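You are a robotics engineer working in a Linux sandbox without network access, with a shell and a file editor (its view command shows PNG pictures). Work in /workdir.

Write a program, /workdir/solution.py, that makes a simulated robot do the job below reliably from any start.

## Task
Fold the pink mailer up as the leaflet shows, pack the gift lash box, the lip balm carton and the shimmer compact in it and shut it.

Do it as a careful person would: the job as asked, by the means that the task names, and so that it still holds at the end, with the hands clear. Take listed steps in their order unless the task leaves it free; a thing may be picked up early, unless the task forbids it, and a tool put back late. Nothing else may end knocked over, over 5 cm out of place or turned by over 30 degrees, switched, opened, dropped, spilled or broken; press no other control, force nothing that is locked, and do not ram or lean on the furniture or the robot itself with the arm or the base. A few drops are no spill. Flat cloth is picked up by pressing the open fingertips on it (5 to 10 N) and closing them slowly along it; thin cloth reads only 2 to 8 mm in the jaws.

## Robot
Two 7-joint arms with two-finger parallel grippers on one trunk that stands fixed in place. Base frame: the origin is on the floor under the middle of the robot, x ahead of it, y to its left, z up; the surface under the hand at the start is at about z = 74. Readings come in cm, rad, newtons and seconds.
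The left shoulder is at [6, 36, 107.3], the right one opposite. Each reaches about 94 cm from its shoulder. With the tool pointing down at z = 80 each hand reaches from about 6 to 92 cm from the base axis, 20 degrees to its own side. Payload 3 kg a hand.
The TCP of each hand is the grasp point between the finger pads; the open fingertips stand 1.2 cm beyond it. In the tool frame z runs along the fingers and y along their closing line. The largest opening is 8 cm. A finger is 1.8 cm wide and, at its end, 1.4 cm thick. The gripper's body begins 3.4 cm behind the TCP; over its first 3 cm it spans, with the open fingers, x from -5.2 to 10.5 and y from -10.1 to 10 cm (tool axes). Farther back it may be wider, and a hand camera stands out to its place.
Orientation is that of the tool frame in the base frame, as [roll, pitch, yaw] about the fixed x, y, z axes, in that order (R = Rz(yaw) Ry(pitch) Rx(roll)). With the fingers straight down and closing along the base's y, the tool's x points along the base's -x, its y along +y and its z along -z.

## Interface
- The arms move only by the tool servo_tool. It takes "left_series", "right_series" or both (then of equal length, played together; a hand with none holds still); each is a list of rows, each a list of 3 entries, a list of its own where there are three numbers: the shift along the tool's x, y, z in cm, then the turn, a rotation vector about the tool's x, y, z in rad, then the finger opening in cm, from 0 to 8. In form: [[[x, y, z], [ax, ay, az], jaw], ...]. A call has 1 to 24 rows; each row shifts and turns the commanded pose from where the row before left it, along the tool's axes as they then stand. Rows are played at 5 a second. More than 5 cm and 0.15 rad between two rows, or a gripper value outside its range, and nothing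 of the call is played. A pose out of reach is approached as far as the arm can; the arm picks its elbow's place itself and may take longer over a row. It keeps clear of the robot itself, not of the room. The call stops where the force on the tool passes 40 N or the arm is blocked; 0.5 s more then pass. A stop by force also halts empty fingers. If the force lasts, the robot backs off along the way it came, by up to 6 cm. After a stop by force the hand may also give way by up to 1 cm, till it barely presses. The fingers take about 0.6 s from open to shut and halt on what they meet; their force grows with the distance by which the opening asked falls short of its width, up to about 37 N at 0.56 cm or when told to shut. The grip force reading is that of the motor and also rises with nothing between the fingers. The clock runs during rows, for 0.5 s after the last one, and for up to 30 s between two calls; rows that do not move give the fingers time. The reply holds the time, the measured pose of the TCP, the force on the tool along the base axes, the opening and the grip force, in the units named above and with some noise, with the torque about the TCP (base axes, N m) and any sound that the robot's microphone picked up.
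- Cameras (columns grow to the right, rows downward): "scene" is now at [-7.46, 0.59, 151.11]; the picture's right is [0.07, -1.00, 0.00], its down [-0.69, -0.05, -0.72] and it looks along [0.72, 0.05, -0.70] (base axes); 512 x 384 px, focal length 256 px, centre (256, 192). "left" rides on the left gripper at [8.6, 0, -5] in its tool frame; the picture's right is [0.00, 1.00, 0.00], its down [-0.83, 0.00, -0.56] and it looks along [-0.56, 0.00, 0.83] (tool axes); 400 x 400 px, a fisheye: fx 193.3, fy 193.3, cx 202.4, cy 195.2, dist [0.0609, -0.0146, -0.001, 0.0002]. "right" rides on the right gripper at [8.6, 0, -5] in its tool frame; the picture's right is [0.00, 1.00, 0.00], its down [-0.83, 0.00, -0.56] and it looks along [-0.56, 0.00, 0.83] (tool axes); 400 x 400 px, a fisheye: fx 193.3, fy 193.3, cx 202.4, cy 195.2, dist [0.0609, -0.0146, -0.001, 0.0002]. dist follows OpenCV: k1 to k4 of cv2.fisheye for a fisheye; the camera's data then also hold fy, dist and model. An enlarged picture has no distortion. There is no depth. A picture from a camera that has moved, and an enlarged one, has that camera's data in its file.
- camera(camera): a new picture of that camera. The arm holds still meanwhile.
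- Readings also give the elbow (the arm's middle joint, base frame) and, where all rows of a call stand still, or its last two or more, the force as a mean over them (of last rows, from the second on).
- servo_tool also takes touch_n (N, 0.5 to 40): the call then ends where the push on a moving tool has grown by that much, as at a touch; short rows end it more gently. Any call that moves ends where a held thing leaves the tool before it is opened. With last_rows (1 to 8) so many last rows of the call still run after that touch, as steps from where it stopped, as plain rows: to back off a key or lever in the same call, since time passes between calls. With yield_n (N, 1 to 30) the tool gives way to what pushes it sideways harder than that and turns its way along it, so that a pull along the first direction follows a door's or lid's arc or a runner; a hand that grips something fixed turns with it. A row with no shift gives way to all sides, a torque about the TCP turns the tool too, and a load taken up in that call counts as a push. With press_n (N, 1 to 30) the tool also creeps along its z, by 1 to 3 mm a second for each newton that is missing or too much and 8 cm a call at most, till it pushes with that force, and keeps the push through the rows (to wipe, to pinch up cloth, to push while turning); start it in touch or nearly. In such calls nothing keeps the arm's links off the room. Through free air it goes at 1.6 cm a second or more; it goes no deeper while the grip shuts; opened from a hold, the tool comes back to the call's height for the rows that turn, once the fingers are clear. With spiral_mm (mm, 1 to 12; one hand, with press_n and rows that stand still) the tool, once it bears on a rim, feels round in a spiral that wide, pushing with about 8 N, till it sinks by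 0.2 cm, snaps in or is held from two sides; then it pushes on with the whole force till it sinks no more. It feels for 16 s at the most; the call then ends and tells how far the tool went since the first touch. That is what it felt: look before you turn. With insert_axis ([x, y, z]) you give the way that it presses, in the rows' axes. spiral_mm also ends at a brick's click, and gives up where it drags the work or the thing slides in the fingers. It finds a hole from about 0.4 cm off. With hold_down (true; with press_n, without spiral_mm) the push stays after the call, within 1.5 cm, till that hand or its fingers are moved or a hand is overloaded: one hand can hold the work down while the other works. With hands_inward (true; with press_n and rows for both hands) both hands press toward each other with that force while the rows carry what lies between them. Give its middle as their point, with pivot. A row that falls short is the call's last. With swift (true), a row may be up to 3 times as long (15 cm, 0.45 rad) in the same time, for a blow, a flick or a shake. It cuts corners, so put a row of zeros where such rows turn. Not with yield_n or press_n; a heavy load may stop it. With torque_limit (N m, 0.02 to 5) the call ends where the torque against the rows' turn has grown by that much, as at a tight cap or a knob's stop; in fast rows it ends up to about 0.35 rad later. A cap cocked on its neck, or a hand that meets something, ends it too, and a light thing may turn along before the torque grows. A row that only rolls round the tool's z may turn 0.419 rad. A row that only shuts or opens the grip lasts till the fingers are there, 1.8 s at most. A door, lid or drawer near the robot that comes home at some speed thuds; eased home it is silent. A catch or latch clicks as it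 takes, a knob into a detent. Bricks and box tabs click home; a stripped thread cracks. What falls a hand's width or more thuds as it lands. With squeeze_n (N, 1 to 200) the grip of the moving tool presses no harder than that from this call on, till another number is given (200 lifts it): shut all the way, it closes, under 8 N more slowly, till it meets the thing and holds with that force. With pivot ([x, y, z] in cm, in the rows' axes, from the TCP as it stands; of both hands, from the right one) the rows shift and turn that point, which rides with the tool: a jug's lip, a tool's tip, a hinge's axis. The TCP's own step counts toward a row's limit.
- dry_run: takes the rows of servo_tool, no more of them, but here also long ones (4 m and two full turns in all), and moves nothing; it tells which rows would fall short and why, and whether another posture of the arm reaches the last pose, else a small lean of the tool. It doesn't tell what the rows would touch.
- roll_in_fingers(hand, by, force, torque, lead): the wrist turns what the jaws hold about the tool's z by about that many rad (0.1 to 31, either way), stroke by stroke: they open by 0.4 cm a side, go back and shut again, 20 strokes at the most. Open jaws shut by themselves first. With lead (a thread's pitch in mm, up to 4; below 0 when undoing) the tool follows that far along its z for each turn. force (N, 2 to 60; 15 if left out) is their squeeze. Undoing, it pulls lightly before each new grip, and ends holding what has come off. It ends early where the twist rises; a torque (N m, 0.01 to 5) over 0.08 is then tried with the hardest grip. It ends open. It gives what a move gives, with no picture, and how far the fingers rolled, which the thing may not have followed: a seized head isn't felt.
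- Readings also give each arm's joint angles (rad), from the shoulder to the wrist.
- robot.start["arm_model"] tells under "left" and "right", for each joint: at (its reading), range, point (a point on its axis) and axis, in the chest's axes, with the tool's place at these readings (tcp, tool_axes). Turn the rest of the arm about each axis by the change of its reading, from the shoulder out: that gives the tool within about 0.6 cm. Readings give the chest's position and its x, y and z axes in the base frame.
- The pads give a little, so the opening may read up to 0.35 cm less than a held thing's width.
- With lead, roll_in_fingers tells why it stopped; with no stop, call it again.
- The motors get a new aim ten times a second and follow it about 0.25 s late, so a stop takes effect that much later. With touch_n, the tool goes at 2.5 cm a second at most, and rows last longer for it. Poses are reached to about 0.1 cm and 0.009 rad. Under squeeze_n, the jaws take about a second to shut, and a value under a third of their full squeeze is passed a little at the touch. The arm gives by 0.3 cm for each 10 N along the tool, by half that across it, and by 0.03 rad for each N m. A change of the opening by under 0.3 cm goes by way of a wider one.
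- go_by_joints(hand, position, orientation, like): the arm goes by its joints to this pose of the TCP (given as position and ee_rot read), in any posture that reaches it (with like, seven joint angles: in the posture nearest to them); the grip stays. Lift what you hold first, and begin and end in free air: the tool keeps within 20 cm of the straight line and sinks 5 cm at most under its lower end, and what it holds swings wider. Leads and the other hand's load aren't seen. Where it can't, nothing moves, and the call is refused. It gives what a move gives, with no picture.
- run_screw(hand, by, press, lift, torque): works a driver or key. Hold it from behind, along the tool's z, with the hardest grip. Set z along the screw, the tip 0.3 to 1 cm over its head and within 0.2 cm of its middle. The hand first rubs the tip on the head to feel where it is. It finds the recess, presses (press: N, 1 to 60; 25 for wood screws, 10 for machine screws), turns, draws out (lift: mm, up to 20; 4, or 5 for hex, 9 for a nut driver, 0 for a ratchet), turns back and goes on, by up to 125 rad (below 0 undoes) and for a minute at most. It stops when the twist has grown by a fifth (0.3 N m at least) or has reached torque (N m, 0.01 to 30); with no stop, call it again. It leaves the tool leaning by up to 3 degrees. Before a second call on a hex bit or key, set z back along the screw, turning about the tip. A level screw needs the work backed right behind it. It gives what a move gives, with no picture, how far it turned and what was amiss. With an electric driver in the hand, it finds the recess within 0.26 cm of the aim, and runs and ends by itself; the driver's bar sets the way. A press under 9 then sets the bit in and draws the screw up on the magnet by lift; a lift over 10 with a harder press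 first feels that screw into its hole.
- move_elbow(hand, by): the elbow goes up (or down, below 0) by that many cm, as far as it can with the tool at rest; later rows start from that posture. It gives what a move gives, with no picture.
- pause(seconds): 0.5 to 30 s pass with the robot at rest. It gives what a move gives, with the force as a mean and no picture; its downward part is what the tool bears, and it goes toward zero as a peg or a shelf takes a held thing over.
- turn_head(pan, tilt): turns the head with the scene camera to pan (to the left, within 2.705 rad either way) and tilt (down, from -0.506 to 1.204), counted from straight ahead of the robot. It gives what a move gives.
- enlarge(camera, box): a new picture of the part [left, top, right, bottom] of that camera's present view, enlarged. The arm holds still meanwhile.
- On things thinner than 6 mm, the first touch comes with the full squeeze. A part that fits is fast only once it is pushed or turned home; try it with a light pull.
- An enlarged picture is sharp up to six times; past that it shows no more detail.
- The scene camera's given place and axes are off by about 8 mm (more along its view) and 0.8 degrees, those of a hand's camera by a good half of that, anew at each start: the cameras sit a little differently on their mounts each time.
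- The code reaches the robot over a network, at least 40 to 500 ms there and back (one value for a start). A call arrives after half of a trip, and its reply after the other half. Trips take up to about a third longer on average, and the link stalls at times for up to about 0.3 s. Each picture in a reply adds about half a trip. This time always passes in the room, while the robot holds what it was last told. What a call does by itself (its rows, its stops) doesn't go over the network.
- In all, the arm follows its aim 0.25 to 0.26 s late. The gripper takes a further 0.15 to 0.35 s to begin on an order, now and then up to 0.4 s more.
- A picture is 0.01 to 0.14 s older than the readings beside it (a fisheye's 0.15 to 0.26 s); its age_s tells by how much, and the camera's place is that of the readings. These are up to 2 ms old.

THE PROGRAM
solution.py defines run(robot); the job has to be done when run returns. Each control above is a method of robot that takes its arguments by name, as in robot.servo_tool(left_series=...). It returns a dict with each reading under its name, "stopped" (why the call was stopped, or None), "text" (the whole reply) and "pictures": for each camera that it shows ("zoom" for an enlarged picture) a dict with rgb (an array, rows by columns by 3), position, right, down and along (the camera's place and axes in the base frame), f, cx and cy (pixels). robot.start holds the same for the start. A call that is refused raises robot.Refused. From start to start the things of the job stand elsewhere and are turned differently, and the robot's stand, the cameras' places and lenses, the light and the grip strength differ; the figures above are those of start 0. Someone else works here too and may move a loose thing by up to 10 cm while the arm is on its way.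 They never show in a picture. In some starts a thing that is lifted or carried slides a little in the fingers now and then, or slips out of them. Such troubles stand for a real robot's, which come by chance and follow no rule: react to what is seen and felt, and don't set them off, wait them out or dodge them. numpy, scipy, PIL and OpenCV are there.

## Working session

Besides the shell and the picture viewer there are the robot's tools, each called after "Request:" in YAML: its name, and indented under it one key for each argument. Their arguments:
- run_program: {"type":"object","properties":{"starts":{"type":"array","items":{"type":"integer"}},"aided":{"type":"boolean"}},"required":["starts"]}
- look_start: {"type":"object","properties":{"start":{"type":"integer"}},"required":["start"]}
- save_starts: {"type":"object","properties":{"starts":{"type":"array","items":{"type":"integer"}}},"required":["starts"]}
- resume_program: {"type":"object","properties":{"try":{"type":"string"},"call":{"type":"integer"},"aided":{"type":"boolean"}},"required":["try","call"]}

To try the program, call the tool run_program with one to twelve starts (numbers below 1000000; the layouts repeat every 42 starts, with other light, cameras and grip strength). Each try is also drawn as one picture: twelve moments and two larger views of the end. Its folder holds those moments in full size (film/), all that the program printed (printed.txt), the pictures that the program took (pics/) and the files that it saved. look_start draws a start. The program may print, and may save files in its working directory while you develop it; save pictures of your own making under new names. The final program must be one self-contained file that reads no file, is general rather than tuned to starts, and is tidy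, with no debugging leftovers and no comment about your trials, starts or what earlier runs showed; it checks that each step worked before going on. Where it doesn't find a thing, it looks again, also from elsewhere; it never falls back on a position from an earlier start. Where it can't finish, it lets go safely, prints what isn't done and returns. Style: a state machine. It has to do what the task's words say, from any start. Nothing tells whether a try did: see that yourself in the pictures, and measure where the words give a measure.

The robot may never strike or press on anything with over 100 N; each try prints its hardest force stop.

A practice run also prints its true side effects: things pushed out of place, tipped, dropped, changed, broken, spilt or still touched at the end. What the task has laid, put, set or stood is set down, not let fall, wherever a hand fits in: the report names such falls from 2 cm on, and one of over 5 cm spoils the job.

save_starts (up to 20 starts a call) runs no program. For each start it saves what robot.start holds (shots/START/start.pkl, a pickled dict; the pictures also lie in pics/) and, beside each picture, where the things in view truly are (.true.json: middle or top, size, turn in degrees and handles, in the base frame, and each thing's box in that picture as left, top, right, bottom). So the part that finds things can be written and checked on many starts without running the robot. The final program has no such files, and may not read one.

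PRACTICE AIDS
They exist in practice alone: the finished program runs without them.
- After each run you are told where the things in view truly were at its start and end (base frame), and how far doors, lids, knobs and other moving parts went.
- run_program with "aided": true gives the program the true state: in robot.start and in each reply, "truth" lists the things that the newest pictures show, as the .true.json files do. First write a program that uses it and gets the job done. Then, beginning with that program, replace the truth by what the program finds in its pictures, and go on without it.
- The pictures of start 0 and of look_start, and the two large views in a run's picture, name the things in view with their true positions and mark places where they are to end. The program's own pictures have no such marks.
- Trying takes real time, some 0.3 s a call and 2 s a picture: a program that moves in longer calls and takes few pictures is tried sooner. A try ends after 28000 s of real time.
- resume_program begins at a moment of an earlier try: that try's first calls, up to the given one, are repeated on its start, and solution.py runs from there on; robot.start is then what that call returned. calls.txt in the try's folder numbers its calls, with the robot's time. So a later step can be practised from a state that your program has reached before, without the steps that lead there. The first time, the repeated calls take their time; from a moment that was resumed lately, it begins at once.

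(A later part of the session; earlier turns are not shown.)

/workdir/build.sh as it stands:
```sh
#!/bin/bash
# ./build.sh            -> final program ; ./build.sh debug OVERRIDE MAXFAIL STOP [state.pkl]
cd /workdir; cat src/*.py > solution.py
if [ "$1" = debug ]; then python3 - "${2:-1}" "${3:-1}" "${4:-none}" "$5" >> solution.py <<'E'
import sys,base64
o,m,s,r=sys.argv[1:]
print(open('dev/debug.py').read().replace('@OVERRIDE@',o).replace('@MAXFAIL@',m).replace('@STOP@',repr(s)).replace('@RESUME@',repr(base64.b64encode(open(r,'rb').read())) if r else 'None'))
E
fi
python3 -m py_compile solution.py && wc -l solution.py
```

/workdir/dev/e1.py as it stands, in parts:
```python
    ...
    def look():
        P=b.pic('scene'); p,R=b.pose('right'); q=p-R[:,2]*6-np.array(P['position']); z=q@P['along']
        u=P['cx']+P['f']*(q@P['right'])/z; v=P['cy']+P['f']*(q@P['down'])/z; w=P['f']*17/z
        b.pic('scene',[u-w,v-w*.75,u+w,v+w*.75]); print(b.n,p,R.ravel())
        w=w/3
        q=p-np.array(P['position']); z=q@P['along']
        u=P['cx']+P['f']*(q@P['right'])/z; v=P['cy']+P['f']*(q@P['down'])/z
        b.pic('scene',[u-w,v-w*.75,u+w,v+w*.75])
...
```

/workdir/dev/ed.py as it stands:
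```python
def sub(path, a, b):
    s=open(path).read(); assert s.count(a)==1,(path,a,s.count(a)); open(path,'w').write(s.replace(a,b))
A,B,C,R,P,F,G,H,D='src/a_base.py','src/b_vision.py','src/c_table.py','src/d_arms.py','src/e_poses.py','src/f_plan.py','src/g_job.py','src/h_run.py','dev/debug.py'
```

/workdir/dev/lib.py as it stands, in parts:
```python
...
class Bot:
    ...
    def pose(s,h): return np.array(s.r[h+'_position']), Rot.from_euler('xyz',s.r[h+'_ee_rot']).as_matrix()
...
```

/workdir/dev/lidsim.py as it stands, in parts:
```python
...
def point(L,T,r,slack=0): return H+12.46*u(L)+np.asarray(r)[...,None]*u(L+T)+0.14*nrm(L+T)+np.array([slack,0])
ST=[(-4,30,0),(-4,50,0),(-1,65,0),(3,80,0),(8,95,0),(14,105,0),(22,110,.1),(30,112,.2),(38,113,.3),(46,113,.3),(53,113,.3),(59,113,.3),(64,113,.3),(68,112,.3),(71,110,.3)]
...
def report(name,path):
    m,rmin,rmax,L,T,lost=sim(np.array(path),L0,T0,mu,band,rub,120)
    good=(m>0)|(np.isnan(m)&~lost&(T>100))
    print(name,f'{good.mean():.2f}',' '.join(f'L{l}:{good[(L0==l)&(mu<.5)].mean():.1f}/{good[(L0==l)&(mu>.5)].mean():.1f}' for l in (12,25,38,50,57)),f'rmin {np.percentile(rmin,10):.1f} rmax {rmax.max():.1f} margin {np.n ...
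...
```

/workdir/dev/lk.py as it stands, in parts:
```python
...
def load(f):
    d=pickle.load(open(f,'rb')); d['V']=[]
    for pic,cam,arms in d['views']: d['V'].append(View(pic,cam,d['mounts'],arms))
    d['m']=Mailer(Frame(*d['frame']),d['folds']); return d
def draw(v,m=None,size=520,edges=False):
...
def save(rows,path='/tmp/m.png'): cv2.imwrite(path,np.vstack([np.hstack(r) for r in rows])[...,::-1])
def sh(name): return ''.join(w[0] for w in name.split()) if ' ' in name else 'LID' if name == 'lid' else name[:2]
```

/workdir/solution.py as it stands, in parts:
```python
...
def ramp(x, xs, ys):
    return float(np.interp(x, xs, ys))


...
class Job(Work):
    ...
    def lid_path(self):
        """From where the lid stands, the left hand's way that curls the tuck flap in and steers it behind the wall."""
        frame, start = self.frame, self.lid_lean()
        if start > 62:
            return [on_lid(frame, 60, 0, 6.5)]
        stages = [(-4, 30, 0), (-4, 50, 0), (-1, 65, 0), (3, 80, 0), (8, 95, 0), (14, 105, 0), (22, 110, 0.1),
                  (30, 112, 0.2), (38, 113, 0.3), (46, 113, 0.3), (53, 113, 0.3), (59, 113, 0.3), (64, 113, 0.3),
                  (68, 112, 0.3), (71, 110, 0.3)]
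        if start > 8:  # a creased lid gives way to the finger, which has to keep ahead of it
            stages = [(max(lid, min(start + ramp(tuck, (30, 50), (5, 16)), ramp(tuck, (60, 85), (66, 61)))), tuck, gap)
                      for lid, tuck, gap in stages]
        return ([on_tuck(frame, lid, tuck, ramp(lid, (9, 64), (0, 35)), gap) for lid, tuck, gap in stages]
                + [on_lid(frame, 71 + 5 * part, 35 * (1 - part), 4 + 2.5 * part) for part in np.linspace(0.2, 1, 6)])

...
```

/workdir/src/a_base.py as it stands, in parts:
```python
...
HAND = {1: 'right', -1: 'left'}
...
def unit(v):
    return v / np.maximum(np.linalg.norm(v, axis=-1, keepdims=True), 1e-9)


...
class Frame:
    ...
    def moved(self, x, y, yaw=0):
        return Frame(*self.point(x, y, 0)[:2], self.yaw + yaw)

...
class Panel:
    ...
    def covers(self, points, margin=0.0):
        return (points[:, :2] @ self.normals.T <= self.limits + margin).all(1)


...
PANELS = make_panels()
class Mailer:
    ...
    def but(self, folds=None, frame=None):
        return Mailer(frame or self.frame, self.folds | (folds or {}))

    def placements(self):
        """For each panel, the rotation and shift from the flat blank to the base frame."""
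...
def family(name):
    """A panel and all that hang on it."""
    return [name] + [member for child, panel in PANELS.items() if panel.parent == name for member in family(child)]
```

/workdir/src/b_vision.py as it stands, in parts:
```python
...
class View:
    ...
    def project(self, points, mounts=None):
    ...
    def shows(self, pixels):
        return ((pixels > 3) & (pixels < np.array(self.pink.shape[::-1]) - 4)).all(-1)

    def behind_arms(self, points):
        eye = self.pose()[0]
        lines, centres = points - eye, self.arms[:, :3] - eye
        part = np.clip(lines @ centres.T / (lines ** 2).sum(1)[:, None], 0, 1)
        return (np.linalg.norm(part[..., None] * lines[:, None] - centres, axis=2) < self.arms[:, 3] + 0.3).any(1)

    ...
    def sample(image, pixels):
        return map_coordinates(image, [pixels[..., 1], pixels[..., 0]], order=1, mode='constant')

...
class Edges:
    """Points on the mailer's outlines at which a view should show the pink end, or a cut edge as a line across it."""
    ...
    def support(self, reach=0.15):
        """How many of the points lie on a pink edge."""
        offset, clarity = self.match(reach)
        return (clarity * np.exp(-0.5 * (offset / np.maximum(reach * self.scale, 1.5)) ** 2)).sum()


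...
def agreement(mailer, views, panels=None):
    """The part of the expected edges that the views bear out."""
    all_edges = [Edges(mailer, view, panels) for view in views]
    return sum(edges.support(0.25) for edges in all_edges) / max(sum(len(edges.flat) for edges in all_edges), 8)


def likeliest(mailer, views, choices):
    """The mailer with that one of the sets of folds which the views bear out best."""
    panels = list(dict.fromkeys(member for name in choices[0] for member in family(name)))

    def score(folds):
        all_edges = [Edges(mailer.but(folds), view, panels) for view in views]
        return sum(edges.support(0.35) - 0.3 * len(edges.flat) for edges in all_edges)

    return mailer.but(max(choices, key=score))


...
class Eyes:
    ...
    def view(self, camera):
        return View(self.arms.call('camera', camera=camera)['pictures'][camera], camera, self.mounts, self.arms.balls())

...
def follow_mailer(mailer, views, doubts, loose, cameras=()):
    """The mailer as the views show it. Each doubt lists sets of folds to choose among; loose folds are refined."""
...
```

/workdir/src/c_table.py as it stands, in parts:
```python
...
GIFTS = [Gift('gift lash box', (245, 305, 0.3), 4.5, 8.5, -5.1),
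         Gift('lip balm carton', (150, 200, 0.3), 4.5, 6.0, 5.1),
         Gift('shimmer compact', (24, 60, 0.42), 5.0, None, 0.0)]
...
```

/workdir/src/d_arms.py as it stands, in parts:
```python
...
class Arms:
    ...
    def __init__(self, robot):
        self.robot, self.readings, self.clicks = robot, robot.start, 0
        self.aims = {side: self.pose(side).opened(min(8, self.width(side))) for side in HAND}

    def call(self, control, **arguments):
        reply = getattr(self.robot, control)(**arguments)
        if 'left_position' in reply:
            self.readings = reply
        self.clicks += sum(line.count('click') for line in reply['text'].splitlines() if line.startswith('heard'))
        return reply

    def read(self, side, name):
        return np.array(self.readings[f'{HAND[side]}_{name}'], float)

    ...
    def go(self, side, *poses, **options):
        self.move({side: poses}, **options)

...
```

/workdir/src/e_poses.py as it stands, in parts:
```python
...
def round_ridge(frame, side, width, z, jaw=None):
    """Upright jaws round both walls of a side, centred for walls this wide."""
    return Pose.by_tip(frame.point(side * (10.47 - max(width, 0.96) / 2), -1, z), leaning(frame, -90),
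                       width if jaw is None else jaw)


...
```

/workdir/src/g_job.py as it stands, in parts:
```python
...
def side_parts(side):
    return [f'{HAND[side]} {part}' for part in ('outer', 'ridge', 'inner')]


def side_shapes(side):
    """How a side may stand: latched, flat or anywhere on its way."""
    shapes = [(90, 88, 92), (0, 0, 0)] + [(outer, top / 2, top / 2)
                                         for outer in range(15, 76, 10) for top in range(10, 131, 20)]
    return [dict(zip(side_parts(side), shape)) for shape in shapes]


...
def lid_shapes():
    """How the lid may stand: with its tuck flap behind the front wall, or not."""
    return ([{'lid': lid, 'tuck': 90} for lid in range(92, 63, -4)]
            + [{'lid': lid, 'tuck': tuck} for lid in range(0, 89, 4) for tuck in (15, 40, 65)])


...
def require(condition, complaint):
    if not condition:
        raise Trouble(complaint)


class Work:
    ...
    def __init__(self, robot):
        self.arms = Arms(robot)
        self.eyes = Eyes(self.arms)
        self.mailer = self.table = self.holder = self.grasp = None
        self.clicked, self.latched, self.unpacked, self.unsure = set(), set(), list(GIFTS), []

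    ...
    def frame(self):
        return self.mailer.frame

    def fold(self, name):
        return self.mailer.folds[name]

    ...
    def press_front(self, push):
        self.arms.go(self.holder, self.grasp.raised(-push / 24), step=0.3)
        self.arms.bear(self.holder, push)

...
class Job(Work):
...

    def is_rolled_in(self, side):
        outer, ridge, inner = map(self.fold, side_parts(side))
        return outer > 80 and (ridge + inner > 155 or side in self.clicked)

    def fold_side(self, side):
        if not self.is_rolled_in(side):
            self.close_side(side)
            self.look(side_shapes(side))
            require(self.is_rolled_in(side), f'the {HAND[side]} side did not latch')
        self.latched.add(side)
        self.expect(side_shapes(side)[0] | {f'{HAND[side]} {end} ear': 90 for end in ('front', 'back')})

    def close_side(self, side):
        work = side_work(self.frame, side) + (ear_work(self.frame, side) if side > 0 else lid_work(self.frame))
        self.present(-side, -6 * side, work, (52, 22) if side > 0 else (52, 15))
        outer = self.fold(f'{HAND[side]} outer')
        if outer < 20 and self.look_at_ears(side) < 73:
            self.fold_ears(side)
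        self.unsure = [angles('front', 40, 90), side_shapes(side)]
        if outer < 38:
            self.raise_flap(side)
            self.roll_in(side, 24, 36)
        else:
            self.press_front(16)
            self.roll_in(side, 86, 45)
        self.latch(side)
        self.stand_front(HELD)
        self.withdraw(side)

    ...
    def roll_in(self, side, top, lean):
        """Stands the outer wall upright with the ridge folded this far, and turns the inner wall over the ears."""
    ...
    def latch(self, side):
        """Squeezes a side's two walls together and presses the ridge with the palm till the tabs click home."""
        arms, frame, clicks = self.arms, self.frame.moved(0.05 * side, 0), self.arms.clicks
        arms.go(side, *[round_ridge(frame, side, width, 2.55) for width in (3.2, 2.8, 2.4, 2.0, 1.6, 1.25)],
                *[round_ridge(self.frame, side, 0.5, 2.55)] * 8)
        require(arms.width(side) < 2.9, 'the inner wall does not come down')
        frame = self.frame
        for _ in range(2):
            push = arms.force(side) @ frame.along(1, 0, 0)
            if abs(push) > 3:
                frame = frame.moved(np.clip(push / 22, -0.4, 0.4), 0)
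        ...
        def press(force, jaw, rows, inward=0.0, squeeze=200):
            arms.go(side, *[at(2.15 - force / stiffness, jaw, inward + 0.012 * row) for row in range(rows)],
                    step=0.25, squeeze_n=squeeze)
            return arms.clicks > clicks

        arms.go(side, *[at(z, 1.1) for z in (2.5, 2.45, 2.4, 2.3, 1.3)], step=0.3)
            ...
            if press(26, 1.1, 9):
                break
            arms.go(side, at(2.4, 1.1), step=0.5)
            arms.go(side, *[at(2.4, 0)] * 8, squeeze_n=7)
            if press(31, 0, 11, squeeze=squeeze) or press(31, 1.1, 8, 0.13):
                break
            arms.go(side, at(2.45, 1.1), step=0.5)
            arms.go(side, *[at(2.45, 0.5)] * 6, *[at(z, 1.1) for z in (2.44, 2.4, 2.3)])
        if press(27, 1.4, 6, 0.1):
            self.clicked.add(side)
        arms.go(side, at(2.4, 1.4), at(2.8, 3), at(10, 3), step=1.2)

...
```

```bash
cd /workdir; cp -r src /tmp/src_before; cat > /tmp/e.py <<'EOF'
exec(open('dev/ed.py').read())
sub(R,"self.robot, self.readings, self.clicks = robot, robot.start, 0","self.robot, self.readings, self.clicked = robot, robot.start, False")
sub(R,"""        self.clicks += sum(line.count('click') for line in reply['text'].splitlines() if line.startswith('heard'))
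""","""        self.clicked |= any('click' in line for line in reply['text'].splitlines() if line.startswith('heard'))
""")
sub(G,"self.clicked, self.latched, self.unpacked, self.unsure = set(), set(), list(GIFTS), []","self.latched, self.unpacked, self.unsure = set(), list(GIFTS), []")
sub(G,"""    def is_rolled_in(self, side):
        outer, ridge, inner = map(self.fold, side_parts(side))
        return outer > 80 and (ridge + inner > 155 or side in self.clicked)

    def fold_side(self, side):
        if not self.is_rolled_in(side):
            self.close_side(side)
            self.look(side_shapes(side))
            require(self.is_rolled_in(side), f'the {HAND[side]} side did not latch')
""","""    def fold_side(self, side):
        \"\"\"A side can stand upright with its tabs only wedged, so it counts as latched by their click or its shape.\"\"\"
        if not (self.arms.clicked and self.fold(f'{HAND[side]} outer') > 80):
            self.arms.clicked = False
            self.close_side(side)
            self.look(side_shapes(side))
            outer, ridge, inner = map(self.fold, side_parts(side))
            require(outer > 80 and (self.arms.clicked or ridge + inner > 174), f'the {HAND[side]} side did not latch')
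""")
sub(G,"""        else:
            self.press_front(16)
            self.roll_in(side, 86, 45)
        self.latch(side)
""","""        elif outer < 78:
            self.press_front(16)
            self.roll_in(side, 86, 45)
        else:
            self.look()
            self.press_front(16)
            self.arms.go(side, *[round_ridge(self.frame, side, 1.4, z, 3.6) for z in (13, 8)])
            self.arms.go(side, round_ridge(self.frame, side, 1.4, 3, 3.6), step=0.6)
        self.latch(side)
""")
sub(G,"arms, frame, clicks = self.arms, self.frame.moved(0.05 * side, 0), self.arms.clicks","arms, frame = self.arms, self.frame.moved(0.05 * side, 0)")
sub(G,"            return arms.clicks > clicks\n","            return arms.clicked\n")
sub(G,"""        if press(27, 1.4, 6, 0.1):
            self.clicked.add(side)
""","""        press(27, 1.4, 6, 0.1)
""")
sub(G,"""    \"\"\"How a side may stand: latched, flat or anywhere on its way.\"\"\"
    shapes = [(90, 88, 92), (0, 0, 0)] + [(outer, top / 2, top / 2)
                                         for outer in range(15, 76, 10) for top in range(10, 131, 20)]
""","""    \"\"\"How a side may stand: latched, wedged, flat or anywhere on its way.\"\"\"
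    shapes = [(90, 88, 92), (90, 68, 100), (0, 0, 0)] + [
        (outer, top / 2, top / 2) for outer in range(15, 76, 10) for top in range(10, 131, 20)]
""")
sub(B,"""def likeliest(mailer, views, choices):""","""def missing_pink(mailer, view, panels):
    \"\"\"At how many points a little inside these panels' outlines the view shows no pink.\"\"\"
    points = []
    for name, (rotation, shift) in mailer.placements().items():
        inside = PANELS[name].rim - PANELS[name].outward
        points.append(inside[PANELS[name].covers(inside, -0.9) & (name in panels)] @ rotation.T + shift)
    points = np.vstack(points)
    pixels = view.project(points)
    return (view.shows(pixels) & ~view.behind_arms(points) & (view.sample(view.is_pink, pixels) < 0.3)).sum()


def likeliest(mailer, views, choices):""")
sub(B,"""        return sum(edges.support(0.35) - 0.3 * len(edges.flat) for edges in all_edges)
""","""        return (sum(edges.support(0.35) - 0.3 * len(edges.flat) for edges in all_edges)
                - WEIGHT * missing_pink(mailer.but(folds), views[0], panels))
""")
EOF
python3 /tmp/e.py; cat dev/ev.py; cat > /tmp/a.py <<'EOF'
exec(open('dev/lk.py').read())
WEIGHT=0
for n in (30,31,33,34,36):
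    d=load(f'runs/067_start100/look{n}.pkl')
    m=follow_mailer(d['m'],d['V'],d['doubts'],d['loose'])
    print(n,[(a,round(sum(e.support(.35)-.3*len(e.flat) for e in [Edges(m.but({'tuck':a}),v,['tuck']) for v in d['V']])),int(missing_pink(m.but({'tuck':a}),d['V'][0],['tuck']))) for a in range(0,71,5)])
EOF
python3 /tmp/a.py
```

```text
"""python3 dev/ev.py 'runs/055_*' [where-regex] : re-run recorded looks, print errors"""
exec(open('dev/lk.py').read())
from multiprocessing import Pool
def one(f):
    d=load(f)
    if len(sys.argv)>2 and not re.search(sys.argv[2],d['where']): return
    if not d['true']: return
    try: m=follow_mailer(d['m'],d['V'],d['doubts'],d['loose'],d['cameras'])
    except Trouble: return f+' FAILED'
    G=Frame(*d['true']); e=np.r_[G.to_local(m.frame.origin)[:2],wrap(m.frame.yaw-G.yaw)]; T=d['true_folds']; dn=[n for c in d['doubts'] for n in c[0]]
    return f[5:].replace('_start',' s').replace('/look',' L')[:-4]+f' {d["where"]} a{agreement(m,d["V"]):.2f} '+(f'{e} ' if abs(e[:2]).max()>.2 or abs(e[2])>.6 else '')+' '.join(f'{sh(n)}={T.get(n,np.nan):.0f}({m.folds[n]:.0f})' for n in PANELS if n in dn or (n in d['loose'] and n in T and abs(T[n]-m.folds[n])>4))
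with Pool(2) as p:
    for r in p.map(one,sorted(glob.glob(sys.argv[1]+'/look*.pkl'))):
        if r: print(r)
30 [(0, -3, 12), (5, 2, 11), (10, 1, 10), (15, -3, 10), (20, -6, 8), (25, -4, 9), (30, -11, 11), (35, -12, 15), (40, -12, 21), (45, 0, 21), (50, 0, 7), (55, -5, 0), (60, -5, 0), (65, -5, 0), (70, -5, 0)]
31 [(0, -5, 24), (5, 0, 21), (10, 2, 17), (15, 2, 11), (20, 1, 9), (25, 0, 15), (30, -13, 22), (35, -17, 30), (40, -19, 34), (45, 0, 11), (50, 0, 0), (55, -8, 0), (60, -6, 0), (65, -7, 0), (70, -8, 0)]
33 [(0, -7, 21), (5, -4, 16), (10, 0, 13), (15, 1, 12), (20, -3, 11), (25, -5, 10), (30, -4, 12), (35, -11, 16), (40, -13, 21), (45, -11, 14), (50, 0, 20), (55, -2, 0), (60, -5, 0), (65, -5, 0), (70, -5, 0)]
34 [(0, -9, 34), (5, -6, 26), (10, -1, 25), (15, 0, 20), (20, -2, 15), (25, -3, 17), (30, -6, 25), (35, -19, 33), (40, -22, 34), (45, -12, 8), (50, 0, 25), (55, -7, 0), (60, -5, 0), (65, -8, 0), (70, -8, 0)]
36 [(0, -7, 21), (5, -6, 17), (10, -1, 13), (15, 1, 12), (20, -2, 11), (25, -5, 13), (30, -4, 14), (35, -11, 19), (40, -13, 21), (45, -10, 5), (50, 0, 18), (55, -4, 0), (60, -4, 0), (65, -5, 0), (70, -5, 0)]
```

```bash
cd /workdir; cat > /tmp/e.py <<'EOF'
exec(open('dev/ed.py').read())
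sub(B,"""    \"\"\"At how many points a little inside these panels' outlines the view shows no pink.\"\"\"
    points = []
    for name, (rotation, shift) in mailer.placements().items():
        inside = PANELS[name].rim - PANELS[name].outward
        points.append(inside[PANELS[name].covers(inside, -0.9) & (name in panels)] @ rotation.T + shift)
""","""    \"\"\"At how many points a little inside these panels' outlines the view shows no pink; edge-on panels don't count.\"\"\"
    eye, placed, points = view.pose()[0], mailer.placements(), []
    for name in panels:
        panel, (rotation, shift) = PANELS[name], placed[name]
        inside = panel.rim - panel.outward
        facing = abs(unit((eye - shift) @ rotation - inside)[:, 2]) > 0.2
        points.append(inside[facing & panel.covers(inside, -0.9)] @ rotation.T + shift)
""")
EOF
python3 /tmp/e.py; cat > dev/ev2.py <<'EOF'
exec(open('dev/lk.py').read())
from multiprocessing import Pool
def one(f):
    global WEIGHT
    d=load(f)
    if not d['doubts'] or not d['true']: return
    out=[]
    for WEIGHT in (0,0.5):
        d=load(f); out.append(follow_mailer(d['m'],d['V'],d['doubts'],d['loose'],d['cameras']))
    T=d['true_folds']; dn=[n for c in d['doubts'] for n in c[0]]
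    diff=[n for n in dn if abs(out[0].folds[n]-out[1].folds[n])>3]
    return f[5:]+f' {d["where"]} '+' '.join(f'{sh(n)}={T.get(n,np.nan):.0f}({out[0].folds[n]:.0f}->{out[1].folds[n]:.0f})' for n in diff) if diff else '.'
with Pool(2) as p:
    r=p.map(one,sorted(glob.glob(sys.argv[1]+'/look*.pkl')),4)
print(r.count('.'),'same'); print('\n'.join(x for x in r if x and x!='.'))
EOF
export OMP_NUM_THREADS=1 OPENBLAS_NUM_THREADS=1; time python3 dev/ev2.py 'runs/06[47]_*'
```

```text
274 same
064_start67/look29.pkl shut LID=nan(96->88) tu=nan(89->85)
067_start100/look30.pkl fold_tuck tu=nan(11->45)
067_start100/look31.pkl recover tu=nan(12->45)
067_start100/look32.pkl fold_tuck tu=nan(12->45)
067_start100/look33.pkl fold_tuck tu=nan(16->45)
067_start100/look34.pkl recover tu=nan(15->50)
067_start100/look35.pkl fold_tuck tu=nan(15->50)
067_start100/look36.pkl fold_tuck tu=nan(17->50)
067_start109/look30.pkl shut tu=nan(45->58)
067_start171/look12.pkl recover rr=37(65->30) ri=1(65->40)
real	2m13.341s
user	4m20.257s
sys	0m2.494s
```

```bash
cd /workdir; sed -i 's/- WEIGHT \* missing_pink/- 0.5 * missing_pink/' src/b_vision.py; cat > /tmp/a.py <<'EOF'
exec(open('dev/lk.py').read())
rows=[]
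for r in sorted(glob.glob('runs/059_*')+glob.glob('runs/06[4-7]_*')):
    fs=sorted(glob.glob(r+'/look*.pkl'))
    if not fs: continue
    d=load(fs[-1])
    if d['where']!='shut' or not d['doubts']: continue
    m=follow_mailer(d['m'],d['V'],[lid_shapes()],d['loose'])
    print(fs[-1],{k:round(m.folds[k]) for k in ('back','lid','tuck','front')},round(m.folds['back']+m.folds['lid']-90),round(agreement(m,d['V']),2),'prior back',round(d['m'].folds['back']),[int(missing_pink(m.but({'lid':l,'tuck':90}),d['V'][0],family('lid'))) for l in (96,92,88,84,80)])
    if '064_start67' in r: rows.append([draw(v,m,600) for v in d['V']])
save(rows)
EOF
python3 /tmp/a.py
```

```text
runs/059_start0/look29.pkl {'back': 88, 'lid': 112, 'tuck': 90, 'front': 87} 110 0.79 prior back 87 [3, 19, 0, 0, 0]
runs/059_start14/look31.pkl {'back': 89, 'lid': 91, 'tuck': 83, 'front': 87} 90 0.77 prior back 88 [2, 5, 2, 0, 0]
runs/059_start15/look26.pkl {'back': 90, 'lid': 87, 'tuck': 89, 'front': 88} 87 0.84 prior back 87 [0, 1, 5, 0, 0]
runs/059_start19/look28.pkl {'back': 90, 'lid': 90, 'tuck': 84, 'front': 88} 90 0.76 prior back 88 [0, 0, 0, 0, 1]
runs/059_start5/look26.pkl {'back': 90, 'lid': 87, 'tuck': 89, 'front': 89} 87 0.84 prior back 85 [0, 1, 0, 0, 0]
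runs/059_start6/look30.pkl {'back': 91, 'lid': 89, 'tuck': 83, 'front': 87} 90 0.8 prior back 88 [0, 2, 9, 0, 0]
runs/059_start8/look27.pkl {'back': 89, 'lid': 88, 'tuck': 85, 'front': 89} 87 0.79 prior back 88 [0, 0, 0, 0, 0]
runs/064_start44/look26.pkl {'back': 87, 'lid': 107, 'tuck': 90, 'front': 87} 104 0.8 prior back 88 [14, 2, 2, 1, 2]
runs/064_start45/look26.pkl {'back': 90, 'lid': 94, 'tuck': 89, 'front': 87} 94 0.82 prior back 87 [0, 0, 0, 0, 0]
runs/064_start60/look27.pkl {'back': 90, 'lid': 93, 'tuck': 89, 'front': 89} 93 0.8 prior back 86 [0, 0, 4, 0, 0]
runs/064_start62/look31.pkl {'back': 88, 'lid': 89, 'tuck': 90, 'front': 87} 87 0.81 prior back 87 [0, 25, 0, 0, 0]
runs/064_start63/look28.pkl {'back': 90, 'lid': 87, 'tuck': 86, 'front': 88} 87 0.83 prior back 88 [0, 0, 0, 0, 0]
runs/064_start66/look26.pkl {'back': 90, 'lid': 87, 'tuck': 81, 'front': 87} 87 0.75 prior back 85 [0, 0, 0, 1, 1]
runs/064_start67/look29.pkl {'back': 89, 'lid': 88, 'tuck': 85, 'front': 88} 87 0.8 prior back 88 [0, 0, 1, 1, 0]
runs/064_start69/look26.pkl {'back': 90, 'lid': 87, 'tuck': 82, 'front': 87} 87 0.77 prior back 88 [0, 0, 0, 0, 1]
runs/064_start70/look29.pkl {'back': 90, 'lid': 87, 'tuck': 86, 'front': 89} 86 0.71 prior back 86 [0, 6, 0, 2, 1]
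runs/064_start71/look26.pkl {'back': 88, 'lid': 89, 'tuck': 81, 'front': 88} 87 0.77 prior back 85 [0, 25, 0, 0, 0]
runs/065_start86/look36.pkl {'back': 88, 'lid': 98, 'tuck': 90, 'front': 87} 96 0.79 prior back 86 [2, 2, 1, 2, 2]
runs/066_start128/look30.pkl {'back': 89, 'lid': 95, 'tuck': 89, 'front': 88} 94 0.79 prior back 89 [0, 0, 0, 1, 1]
runs/066_start47/look41.pkl {'back': 92, 'lid': 56, 'tuck': 46, 'front': 92} 58 0.8 prior back 91 [8, 10, 8, 7, 8]
runs/066_start53/look40.pkl {'back': 89, 'lid': 87, 'tuck': 90, 'front': 88} 86 0.78 prior back 87 [0, 0, 1, 2, 2]
runs/066_start85/look41.pkl {'back': 90, 'lid': 57, 'tuck': 44, 'front': 91} 57 0.77 prior back 90 [7, 7, 3, 10, 4]
runs/067_start100/look44.pkl {'back': 90, 'lid': 93, 'tuck': 90, 'front': 89} 93 0.81 prior back 91 [0, 1, 1, 0, 0]
runs/067_start89/look32.pkl {'back': 83, 'lid': 114, 'tuck': 90, 'front': 87} 108 0.79 prior back 87 [1, 1, 2, 4, 14]
```

View /tmp/m.png

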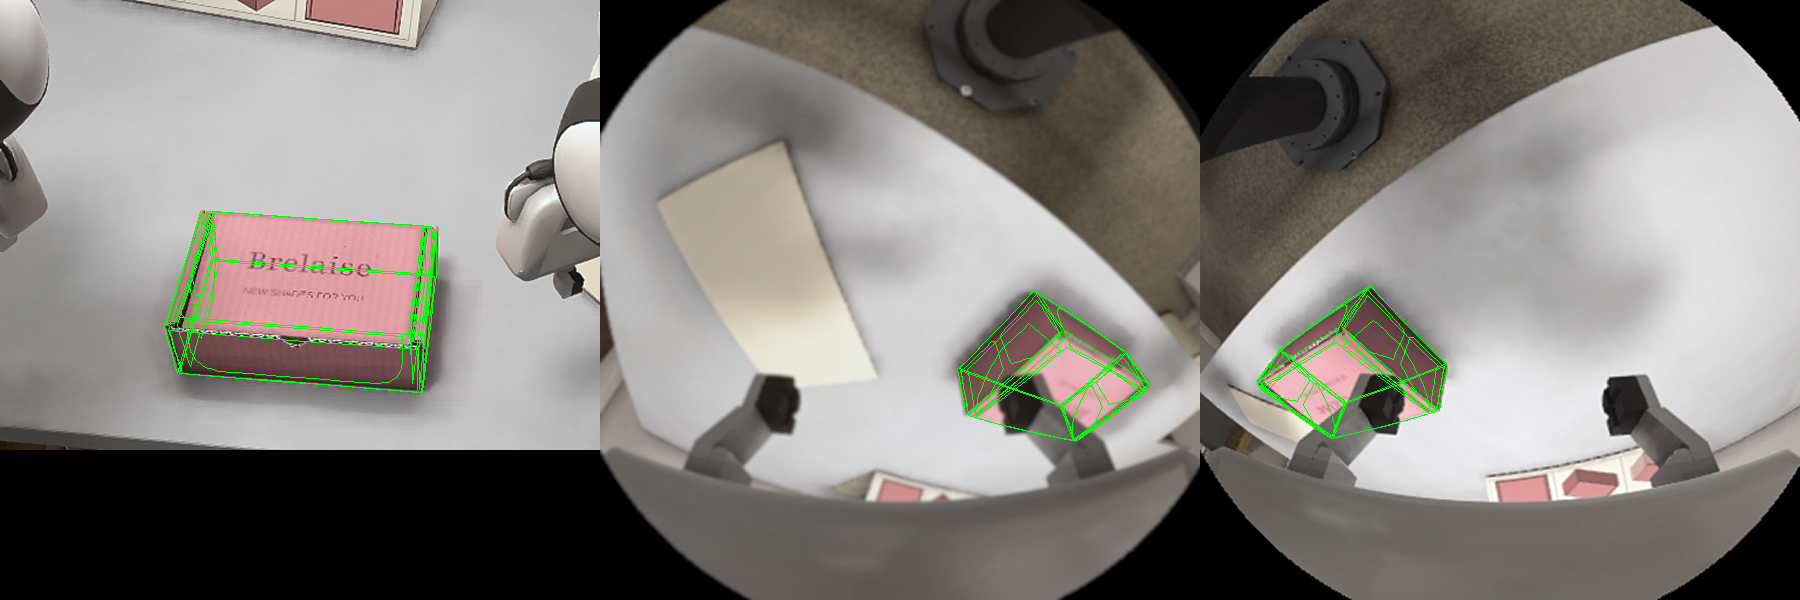

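```bash
cd /workdir; cat > /tmp/e.py <<'EOF'
exec(open('dev/ed.py').read())
sub(B,"""    pixels = view.project(points)
    return (view.shows(pixels) & ~view.behind_arms(points) & (view.sample(view.is_pink, pixels) < 0.3)).sum()
""","""    pixels, near_pink = view.project(points), cv2.dilate(view.is_pink, np.ones((7, 7), np.uint8))
    return (view.shows(pixels) & ~view.behind_arms(points) & (view.sample(near_pink, pixels) < 0.3)).sum()
""")
sub(B,"At how many points a little inside these panels' outlines the view shows no pink; edge-on panels don't count.","At how many points a little inside these panels' outlines the view shows no pink, unless it is edge-on.")
EOF
python3 /tmp/e.py; export OMP_NUM_THREADS=1; python3 /tmp/a.py | cut -c1-110; cat > /tmp/b.py <<'EOF'
exec(open('dev/lk.py').read())
for f in sorted(glob.glob('runs/06[467]_*/look*.pkl')):
    d=pickle.load(open(f,'rb'))
    if d['doubts'] and list(d['doubts'][0][0])==['tuck']:
        d=load(f); print(f[5:-4].replace('_start',' ').replace('/look',' '),round(follow_mailer(d['m'],d['V'],d['doubts'],d['loose']).folds['tuck']),end='; ')
EOF
python3 /tmp/b.py; echo; ./build.sh; awk 'length>120' solution.py; timeout 500 python3 dev/mock.py 1 2>&1 | tail -5
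```

```text
runs/059_start0/look29.pkl {'back': 88, 'lid': 112, 'tuck': 90, 'front': 87} 110 0.79 prior back 87 [0, 0, 0, 
runs/059_start14/look31.pkl {'back': 88, 'lid': 97, 'tuck': 90, 'front': 87} 95 0.77 prior back 88 [0, 0, 0, 0
runs/059_start15/look26.pkl {'back': 90, 'lid': 87, 'tuck': 89, 'front': 88} 87 0.84 prior back 87 [0, 0, 0, 0
runs/059_start19/look28.pkl {'back': 90, 'lid': 90, 'tuck': 84, 'front': 88} 90 0.76 prior back 88 [0, 0, 0, 0
runs/059_start5/look26.pkl {'back': 90, 'lid': 87, 'tuck': 89, 'front': 89} 87 0.84 prior back 85 [0, 0, 0, 0,
runs/059_start6/look30.pkl {'back': 89, 'lid': 95, 'tuck': 89, 'front': 88} 94 0.82 prior back 88 [0, 0, 0, 0,
runs/059_start8/look27.pkl {'back': 88, 'lid': 96, 'tuck': 89, 'front': 89} 94 0.79 prior back 88 [0, 0, 0, 0,
runs/064_start44/look26.pkl {'back': 87, 'lid': 107, 'tuck': 90, 'front': 87} 104 0.8 prior back 88 [0, 0, 0, 
runs/064_start45/look26.pkl {'back': 90, 'lid': 94, 'tuck': 89, 'front': 87} 94 0.82 prior back 87 [0, 0, 0, 0
runs/064_start60/look27.pkl {'back': 90, 'lid': 93, 'tuck': 89, 'front': 89} 93 0.8 prior back 86 [0, 0, 0, 0,
runs/064_start62/look31.pkl {'back': 88, 'lid': 89, 'tuck': 90, 'front': 87} 87 0.81 prior back 87 [0, 0, 0, 0
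runs/064_start63/look28.pkl {'back': 90, 'lid': 87, 'tuck': 86, 'front': 88} 87 0.83 prior back 88 [0, 0, 0, 0
runs/064_start66/look26.pkl {'back': 90, 'lid': 87, 'tuck': 81, 'front': 87} 87 0.75 prior back 85 [0, 0, 0, 0
runs/064_start67/look29.pkl {'back': 89, 'lid': 96, 'tuck': 89, 'front': 88} 95 0.79 prior back 88 [0, 0, 0, 0
runs/064_start69/look26.pkl {'back': 90, 'lid': 87, 'tuck': 82, 'front': 87} 87 0.77 prior back 88 [0, 0, 0, 0
runs/064_start70/look29.pkl {'back': 90, 'lid': 87, 'tuck': 86, 'front': 89} 86 0.71 prior back 86 [0, 0, 0, 0
runs/064_start71/look26.pkl {'back': 88, 'lid': 89, 'tuck': 81, 'front': 88} 87 0.77 prior back 85 [0, 0, 0, 0
runs/065_start86/look36.pkl {'back': 88, 'lid': 98, 'tuck': 90, 'front': 87} 96 0.79 prior back 86 [0, 0, 0, 0
runs/066_start128/look30.pkl {'back': 89, 'lid': 95, 'tuck': 89, 'front': 88} 94 0.79 prior back 89 [0, 0, 0, 
runs/066_start47/look41.pkl {'back': 92, 'lid': 56, 'tuck': 46, 'front': 92} 58 0.8 prior back 91 [0, 2, 4, 5,
runs/066_start53/look40.pkl {'back': 89, 'lid': 87, 'tuck': 90, 'front': 88} 86 0.78 prior back 87 [0, 0, 0, 0
runs/066_start85/look41.pkl {'back': 90, 'lid': 57, 'tuck': 44, 'front': 91} 57 0.77 prior back 90 [0, 2, 1, 0
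runs/067_start100/look44.pkl {'back': 90, 'lid': 93, 'tuck': 90, 'front': 89} 93 0.81 prior back 91 [0, 0, 0, 
runs/067_start89/look32.pkl {'back': 83, 'lid': 114, 'tuck': 90, 'front': 87} 108 0.79 prior back 87 [0, 0, 0,
064 44 21 1; 064 44 22 45; 064 45 21 2; 064 45 22 45; 064 60 21 1; 064 60 22 45; 064 62 26 2; 064 62 27 45; 064 63 23 1; 064 63 24 50; 064 66 21 2; 064 66 22 45; 064 67 24 1; 064 67 25 45; 064 69 21 1; 064 69 22 45; 064 70 23 2; 064 70 25 45; 064 71 21 2; 064 71 22 45; 066 128 23 1; 066 128 24 45; 066 47 27 2; 066 47 28 45; 066 47 29 45; 066 53 32 2; 066 53 34 45; 066 85 26 1; 066 85 27 19; 066 85 28 20; 066 85 29 50; 067 100 29 0; 067 100 30 45; 067 100 31 45; 067 100 32 45; 067 100 33 45; 067 100 34 50; 067 100 35 50; 067 100 36 50; 067 100 37 50; 067 100 38 55; 067 109 25 1; 067 109 26 45; 067 127 23 2; 067 127 24 45; 067 171 27 2; 067 171 28 45; 067 89 25 2; 067 89 26 45; 
1839 solution.py
1 (56,10,-86) (49,24,-90) (52,15,-90) t933 n304 gj18
      roll_in:417 gap 5.5 gap -1.5 [2 3] L[ 0.4  0.4 -0.1  2.5  0.3  0.3 -0. ] R[ 0.7  0.6  0.1  2.  -0.2  0.5 -0.6]
      latch:424 gap 5.5 gap -1.5 [2 3] L[ 0.5  0.4 -0.2  2.5  0.2  0.3  0.1] R[ 0.7  0.6  0.1  2.  -0.2  0.5 -0.6]
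      withdraw:74l MAILER 5.3 gap -2.3 ball 24 at [ 0.7 -5.3 17.4]
```

```bash
cd /workdir; grep -E "fold_tuck|tuck flap" runs/066_start85/printed.txt | grep -v "^\. " | cut -c1-170; cat > /tmp/a.py <<'EOF'
exec(open('dev/lk.py').read())
d=load('runs/066_start85/look27.pkl'); m=follow_mailer(d['m'],d['V'],d['doubts'],d['loose']); r=[draw(d['V'][0],m,700)]
d=load('runs/067_start127/look28.pkl'); m=follow_mailer(d['m'],d['V'],d['doubts'],d['loose']); r+=[draw(d['V'][0],None,700)]; print({k:round(v) for k,v in m.folds.items()}, d['true_folds'])
save([r])
EOF
python3 /tmp/a.py; ls -d runs/05[5-9]* runs/06* | sed 's/.*_start//' | awk '{print $1%42}' | sort -n | uniq -c | awk '{printf "%s:%s ",$2,$1}'; cat dev/lidsim.py
```

```text
== fold_tuck [] #408 t771
L26 #413 t774 fold_tuck a0.73 1s (52.0,14.9,-90.0) err[ 0.02 -0.08 -0.36]  |tu~1
Could not fold the tuck flap: INJECTED ('fold_tuck', 'np.linspace(start, 92', 1, 0.5).
== fold_tuck [] #437 t829
L28 #441 t832 fold_tuck a0.78 1s (50.8,14.9,-90.3) err[ 0.   -0.2  -0.22]  |tu~20
L29 #460 t870 fold_tuck a0.71 1s (50.8,14.9,-90.0) err[-0.04 -0.17 -0.67] fr=87 ba=86 LID=1 |tu~50
{'floor': 0, 'front': 88, 'back': 87, 'lid': 16, 'tuck': 70, 'right front ear': 90, 'right back ear': 90, 'right outer': 90, 'right ridge': 88, 'right inner': 92, 'right wing': 93, 'left front ear': 90, 'left back ear': 90, 'left outer': 90, 'left ridge': 88, 'left inner': 92, 'left wing': 95} {'right wing': 93.8, 'left wing': 94.4, 'right ridge': 84.4, 'left ridge': 89.2, 'left front ear': 89.5, 'right front ear': 89.5, 'right outer': 89.6, 'left outer': 89.5, 'right inner': 95.0, 'left inner': 90.1, 'right back ear': 89.5}
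0:3 1:4 2:3 3:5 4:1 5:5 6:1 7:1 8:1 9:1 10:1 11:5 12:2 13:7 14:1 15:1 16:4 17:1 18:1 19:1 20:1 21:1 22:2 23:1 24:1 25:4 26:1 27:1 28:1 29:3 """quasi-static lid + tuck under one sticky fingertip"""
import numpy as np, itertools
R=np.radians
def u(a): return np.stack([-np.sin(R(a)),np.cos(R(a))],-1)
def nrm(a): return np.stack([np.cos(R(a)),np.sin(R(a))],-1)
H=np.array([6.89,6.42])
def cross(a,b): return a[...,0]*b[...,1]-a[...,1]*b[...,0]
def sim(path,L0,T0,mu,band,rub,n=250):
    """path: (stages,N,2) finger points. L0,T0 = where they rest (upper band edge)"""
    L,T=L0.astype(float).copy(),T0.astype(float).copy(); cL,cT=L-band,T-band; k=0.27   # N cm per degree
    anchor=np.full(len(L),np.nan); ok=np.zeros(len(L)); rmin=np.full(len(L),9.); rmax=np.zeros(len(L)); lost=np.zeros(len(L),bool); margin=np.full(len(L),np.nan)
    for a,b in zip(path,path[1:]):
        for t in np.linspace(0,1,n):
            P=a+(b-a)*t
            for _ in range(3):
                C=H+12.46*u(L); v=u(L+T); nn=nrm(L+T); r=((P-C)*v).sum(1); d=0.14-((P-C)*nn).sum(1)
                touch=(d>0)&~lost; lost|=touch&((r<0.2)|(r>5.7)); touch&=~lost
                N=np.where(touch,30*d,0); anchor=np.where(touch&np.isfinite(anchor),anchor,r)
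                F=np.clip(30*(r-anchor),-mu*N,mu*N); anchor=r-F/30
                f=-N[:,None]*nn+F[:,None]*v
                mL=cross(P-H,f)-k*(L-cL); mT=cross(P-C,f)-k*(T-cT)
                dead=lambda m,w:np.sign(m)*np.maximum(abs(m)-w,0)
                L+=dead(mL,k*band+rub*(L>35))*0.005; T+=dead(mT,k*band)*0.05
                cL=np.maximum(cL,L-39); cT=np.maximum(cT,T-39)
            rmin=np.where(touch&np.isnan(margin),np.minimum(rmin,r),rmin); rmax=np.where(touch&np.isnan(margin),np.maximum(rmax,r),rmax)
            tip=H+12.46*u(L)+5.7*u(L+T); margin=np.where(np.isnan(margin)&(tip[:,1]<6.45),tip[:,0]+6.2,margin)
    return margin,rmin,rmax,L,T,lost
def point(L,T,r,slack=0): return H+12.46*u(L)+np.asarray(r)[...,None]*u(L+T)+0.14*nrm(L+T)+np.array([slack,0])
ST=[(-4,30,0),(-4,50,0),(-1,65,0),(3,80,0),(8,95,0),(14,105,0),(22,110,.1),(30,112,.2),(38,113,.3),(46,113,.3),(53,113,.3),(59,113,.3),(64,113,.3),(68,112,.3),(71,110,.3)]
cases=np.array(list(itertools.product((12,25,38,50,57),(42,60),(0.4,0.75),(10,),(0,3),(-3,3))),float)
L0,T0,mu,band,rub,err=cases.T; est=L0+err; one=np.ones(len(L0))
def report(name,path):
    m,rmin,rmax,L,T,lost=sim(np.array(path),L0,T0,mu,band,rub,120)
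    good=(m>0)|(np.isnan(m)&~lost&(T>100))
    print(name,f'{good.mean():.2f}',' '.join(f'L{l}:{good[(L0==l)&(mu<.5)].mean():.1f}/{good[(L0==l)&(mu>.5)].mean():.1f}' for l in (12,25,38,50,57)),f'rmin {np.percentile(rmin,10):.1f} rmax {rmax.max():.1f} margin {np.nanpercentile(m,10):.1f}')
if __name__=='__main__':
    report('old',[point(np.maximum(l,est-12),t*one,2.9*one,s) for l,t,s in ST])
    for off,r0,r1 in itertools.product((0,6,12,18),(2.9,4.2),(2.9,3.6)):
        path=[]
        for l,t,s in ST:
            lid=np.maximum(l,np.minimum(est+np.interp(t,(30,50,70,110),(0,0.5*off,off,off)),66))
            path.append(point(lid,t*one,np.interp(t,(50,110),(r0,r1))*one,s))
        report(f'off{off} r{r0}-{r1}',path)
```

View /tmp/m.png

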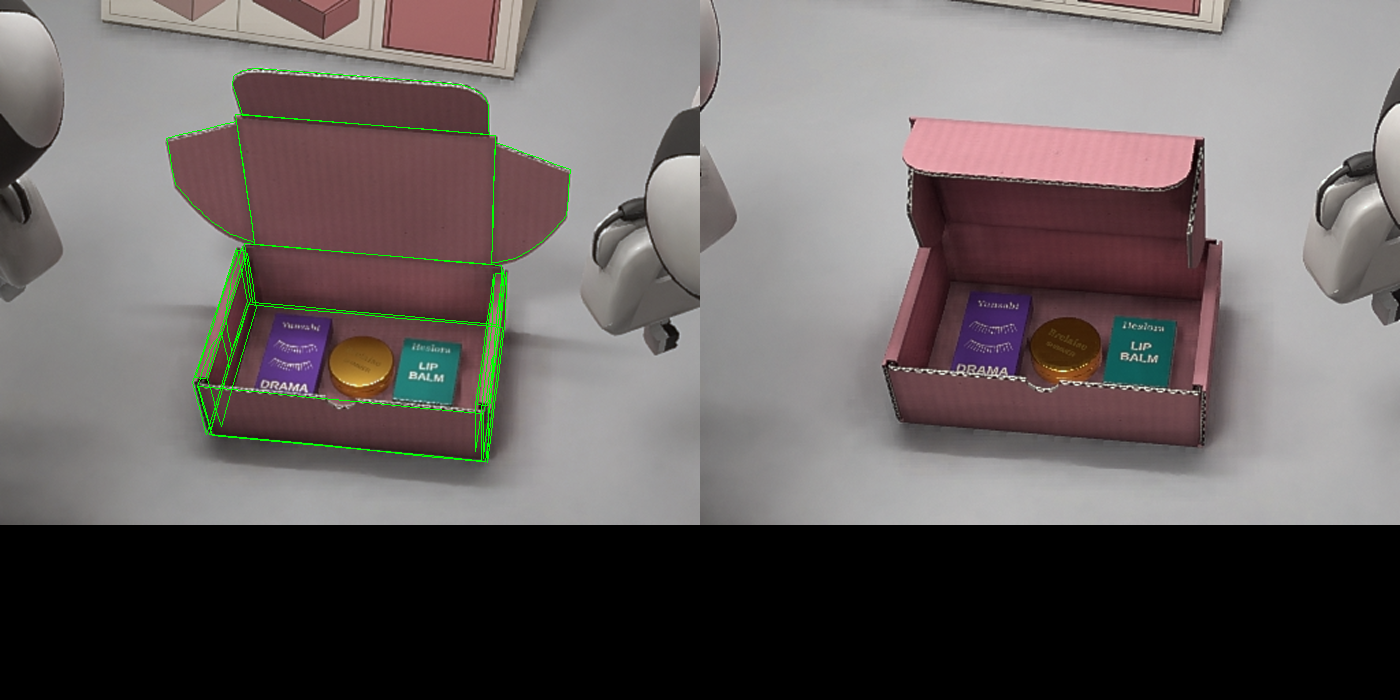

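```bash
cd /workdir; cat > /tmp/a.py <<'EOF'
src=open('dev/lidsim.py').read().replace("(42,60),(0.4,0.75)","(42,56,70),(0.4,0.75)").replace("if __name__=='__main__':","if 0:")
exec(src)
for name,xs,ys in (('now',(0,1),(16,16)),('none',(0,1),(0,0)),('10-40',(10,40),(0,16)),('20-40',(20,40),(0,16)),('15-50',(15,50),(0,16)),('10-40/12',(10,40),(0,12))):
    lead=np.interp(est,xs,ys)
    report(name,[point(np.maximum(l,np.minimum(est+lead*np.interp(t,(30,50),(0.3,1)),np.interp(t,(60,85),(66,61)))),t*one,2.9*one,s) for l,t,s in ST])
EOF
python3 /tmp/a.py
```

```text
now 0.57 L12:0.0/0.9 L25:0.0/0.9 L38:0.0/0.9 L50:0.5/1.0 L57:0.5/0.9 rmin 0.2 rmax 5.7 margin 1.5
none 0.37 L12:0.0/0.7 L25:0.0/0.7 L38:0.0/0.7 L50:0.1/0.7 L57:0.2/0.7 rmin 0.2 rmax 5.7 margin 1.7
10-40 0.53 L12:0.0/0.7 L25:0.0/0.8 L38:0.0/0.8 L50:0.5/1.0 L57:0.5/0.9 rmin 0.2 rmax 5.7 margin 1.5
20-40 0.52 L12:0.0/0.7 L25:0.0/0.8 L38:0.0/0.8 L50:0.5/1.0 L57:0.5/0.9 rmin 0.2 rmax 5.7 margin 1.5
15-50 0.52 L12:0.0/0.7 L25:0.0/0.8 L38:0.0/0.9 L50:0.4/1.0 L57:0.5/0.9 rmin 0.2 rmax 5.7 margin 1.5
10-40/12 0.50 L12:0.0/0.7 L25:0.0/0.8 L38:0.0/0.9 L50:0.3/0.9 L57:0.5/0.8 rmin 0.2 rmax 5.7 margin 1.5
```

```bash
cd /workdir; cat > /tmp/e.py <<'EOF'
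exec(open('dev/ed.py').read())
sub(G,"""        if start > 8:  # a creased lid gives way to the finger, which has to keep ahead of it
            stages = [(max(lid, min(start + ramp(tuck, (30, 50), (5, 16)), ramp(tuck, (60, 85), (66, 61)))), tuck, gap)
                      for lid, tuck, gap in stages]
""","""        if start > 8:
            lead = ramp(start, (12, 40), (0, 16))  # a creased lid gives way to the finger, which has to keep ahead
            stages = [(max(lid, min(start + lead * ramp(tuck, (30, 50), (0.3, 1)), ramp(tuck, (60, 85), (66, 61)))),
                       tuck, gap) for lid, tuck, gap in stages]
""")
EOF
python3 /tmp/e.py; ./build.sh; awk 'length>120' solution.py; python3 -m pyflakes solution.py 2>&1 | head; sed -n 1,58p solution.py
```

```text
1840 solution.py
python3.13: No module named pyflakes
"""Folds a roll-end mailer from its flat blank, packs three gifts in it and shuts it.

Lengths are in cm and angles in degrees. The mailer's own frame has its origin under the middle of
the floor panel, X along the long side, Y toward the lid and Z up. A side is +1 (the mailer's right,
worked by the right hand) or -1 (its left, worked by the left hand).
"""
import contextlib
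import enum
import itertools
import re

import cv2
import numpy as np
from scipy.ndimage import map_coordinates
from scipy.optimize import least_squares
from scipy.spatial.transform import Rotation

TABLE = 74.0
CARD = 0.28
HAND = {1: 'right', -1: 'left'}
SHOULDER = {side: np.array([6.0, -36.0 * side, 107.3]) for side in HAND}
UP = np.array([0.0, 0.0, 1.0])
FINGERS_DOWN = np.diag([-1.0, 1.0, -1.0])


class Trouble(Exception):
    """A step did not go as it should."""


class Stopped(Trouble):
    """A move ended early because a hand met something."""


# ---------------------------------------------------------------- geometry

def vec(*values):
    return np.array(values, float)


def cos(angle):
    return np.cos(np.radians(angle))


def sin(angle):
    return np.sin(np.radians(angle))


def wrap(angle, period=360):
    return (angle + period / 2) % period - period / 2


def ramp(x, xs, ys):
    return float(np.interp(x, xs, ys))


def unit(v):
    return v / np.maximum(np.linalg.norm(v, axis=-1, keepdims=True), 1e-9)
```

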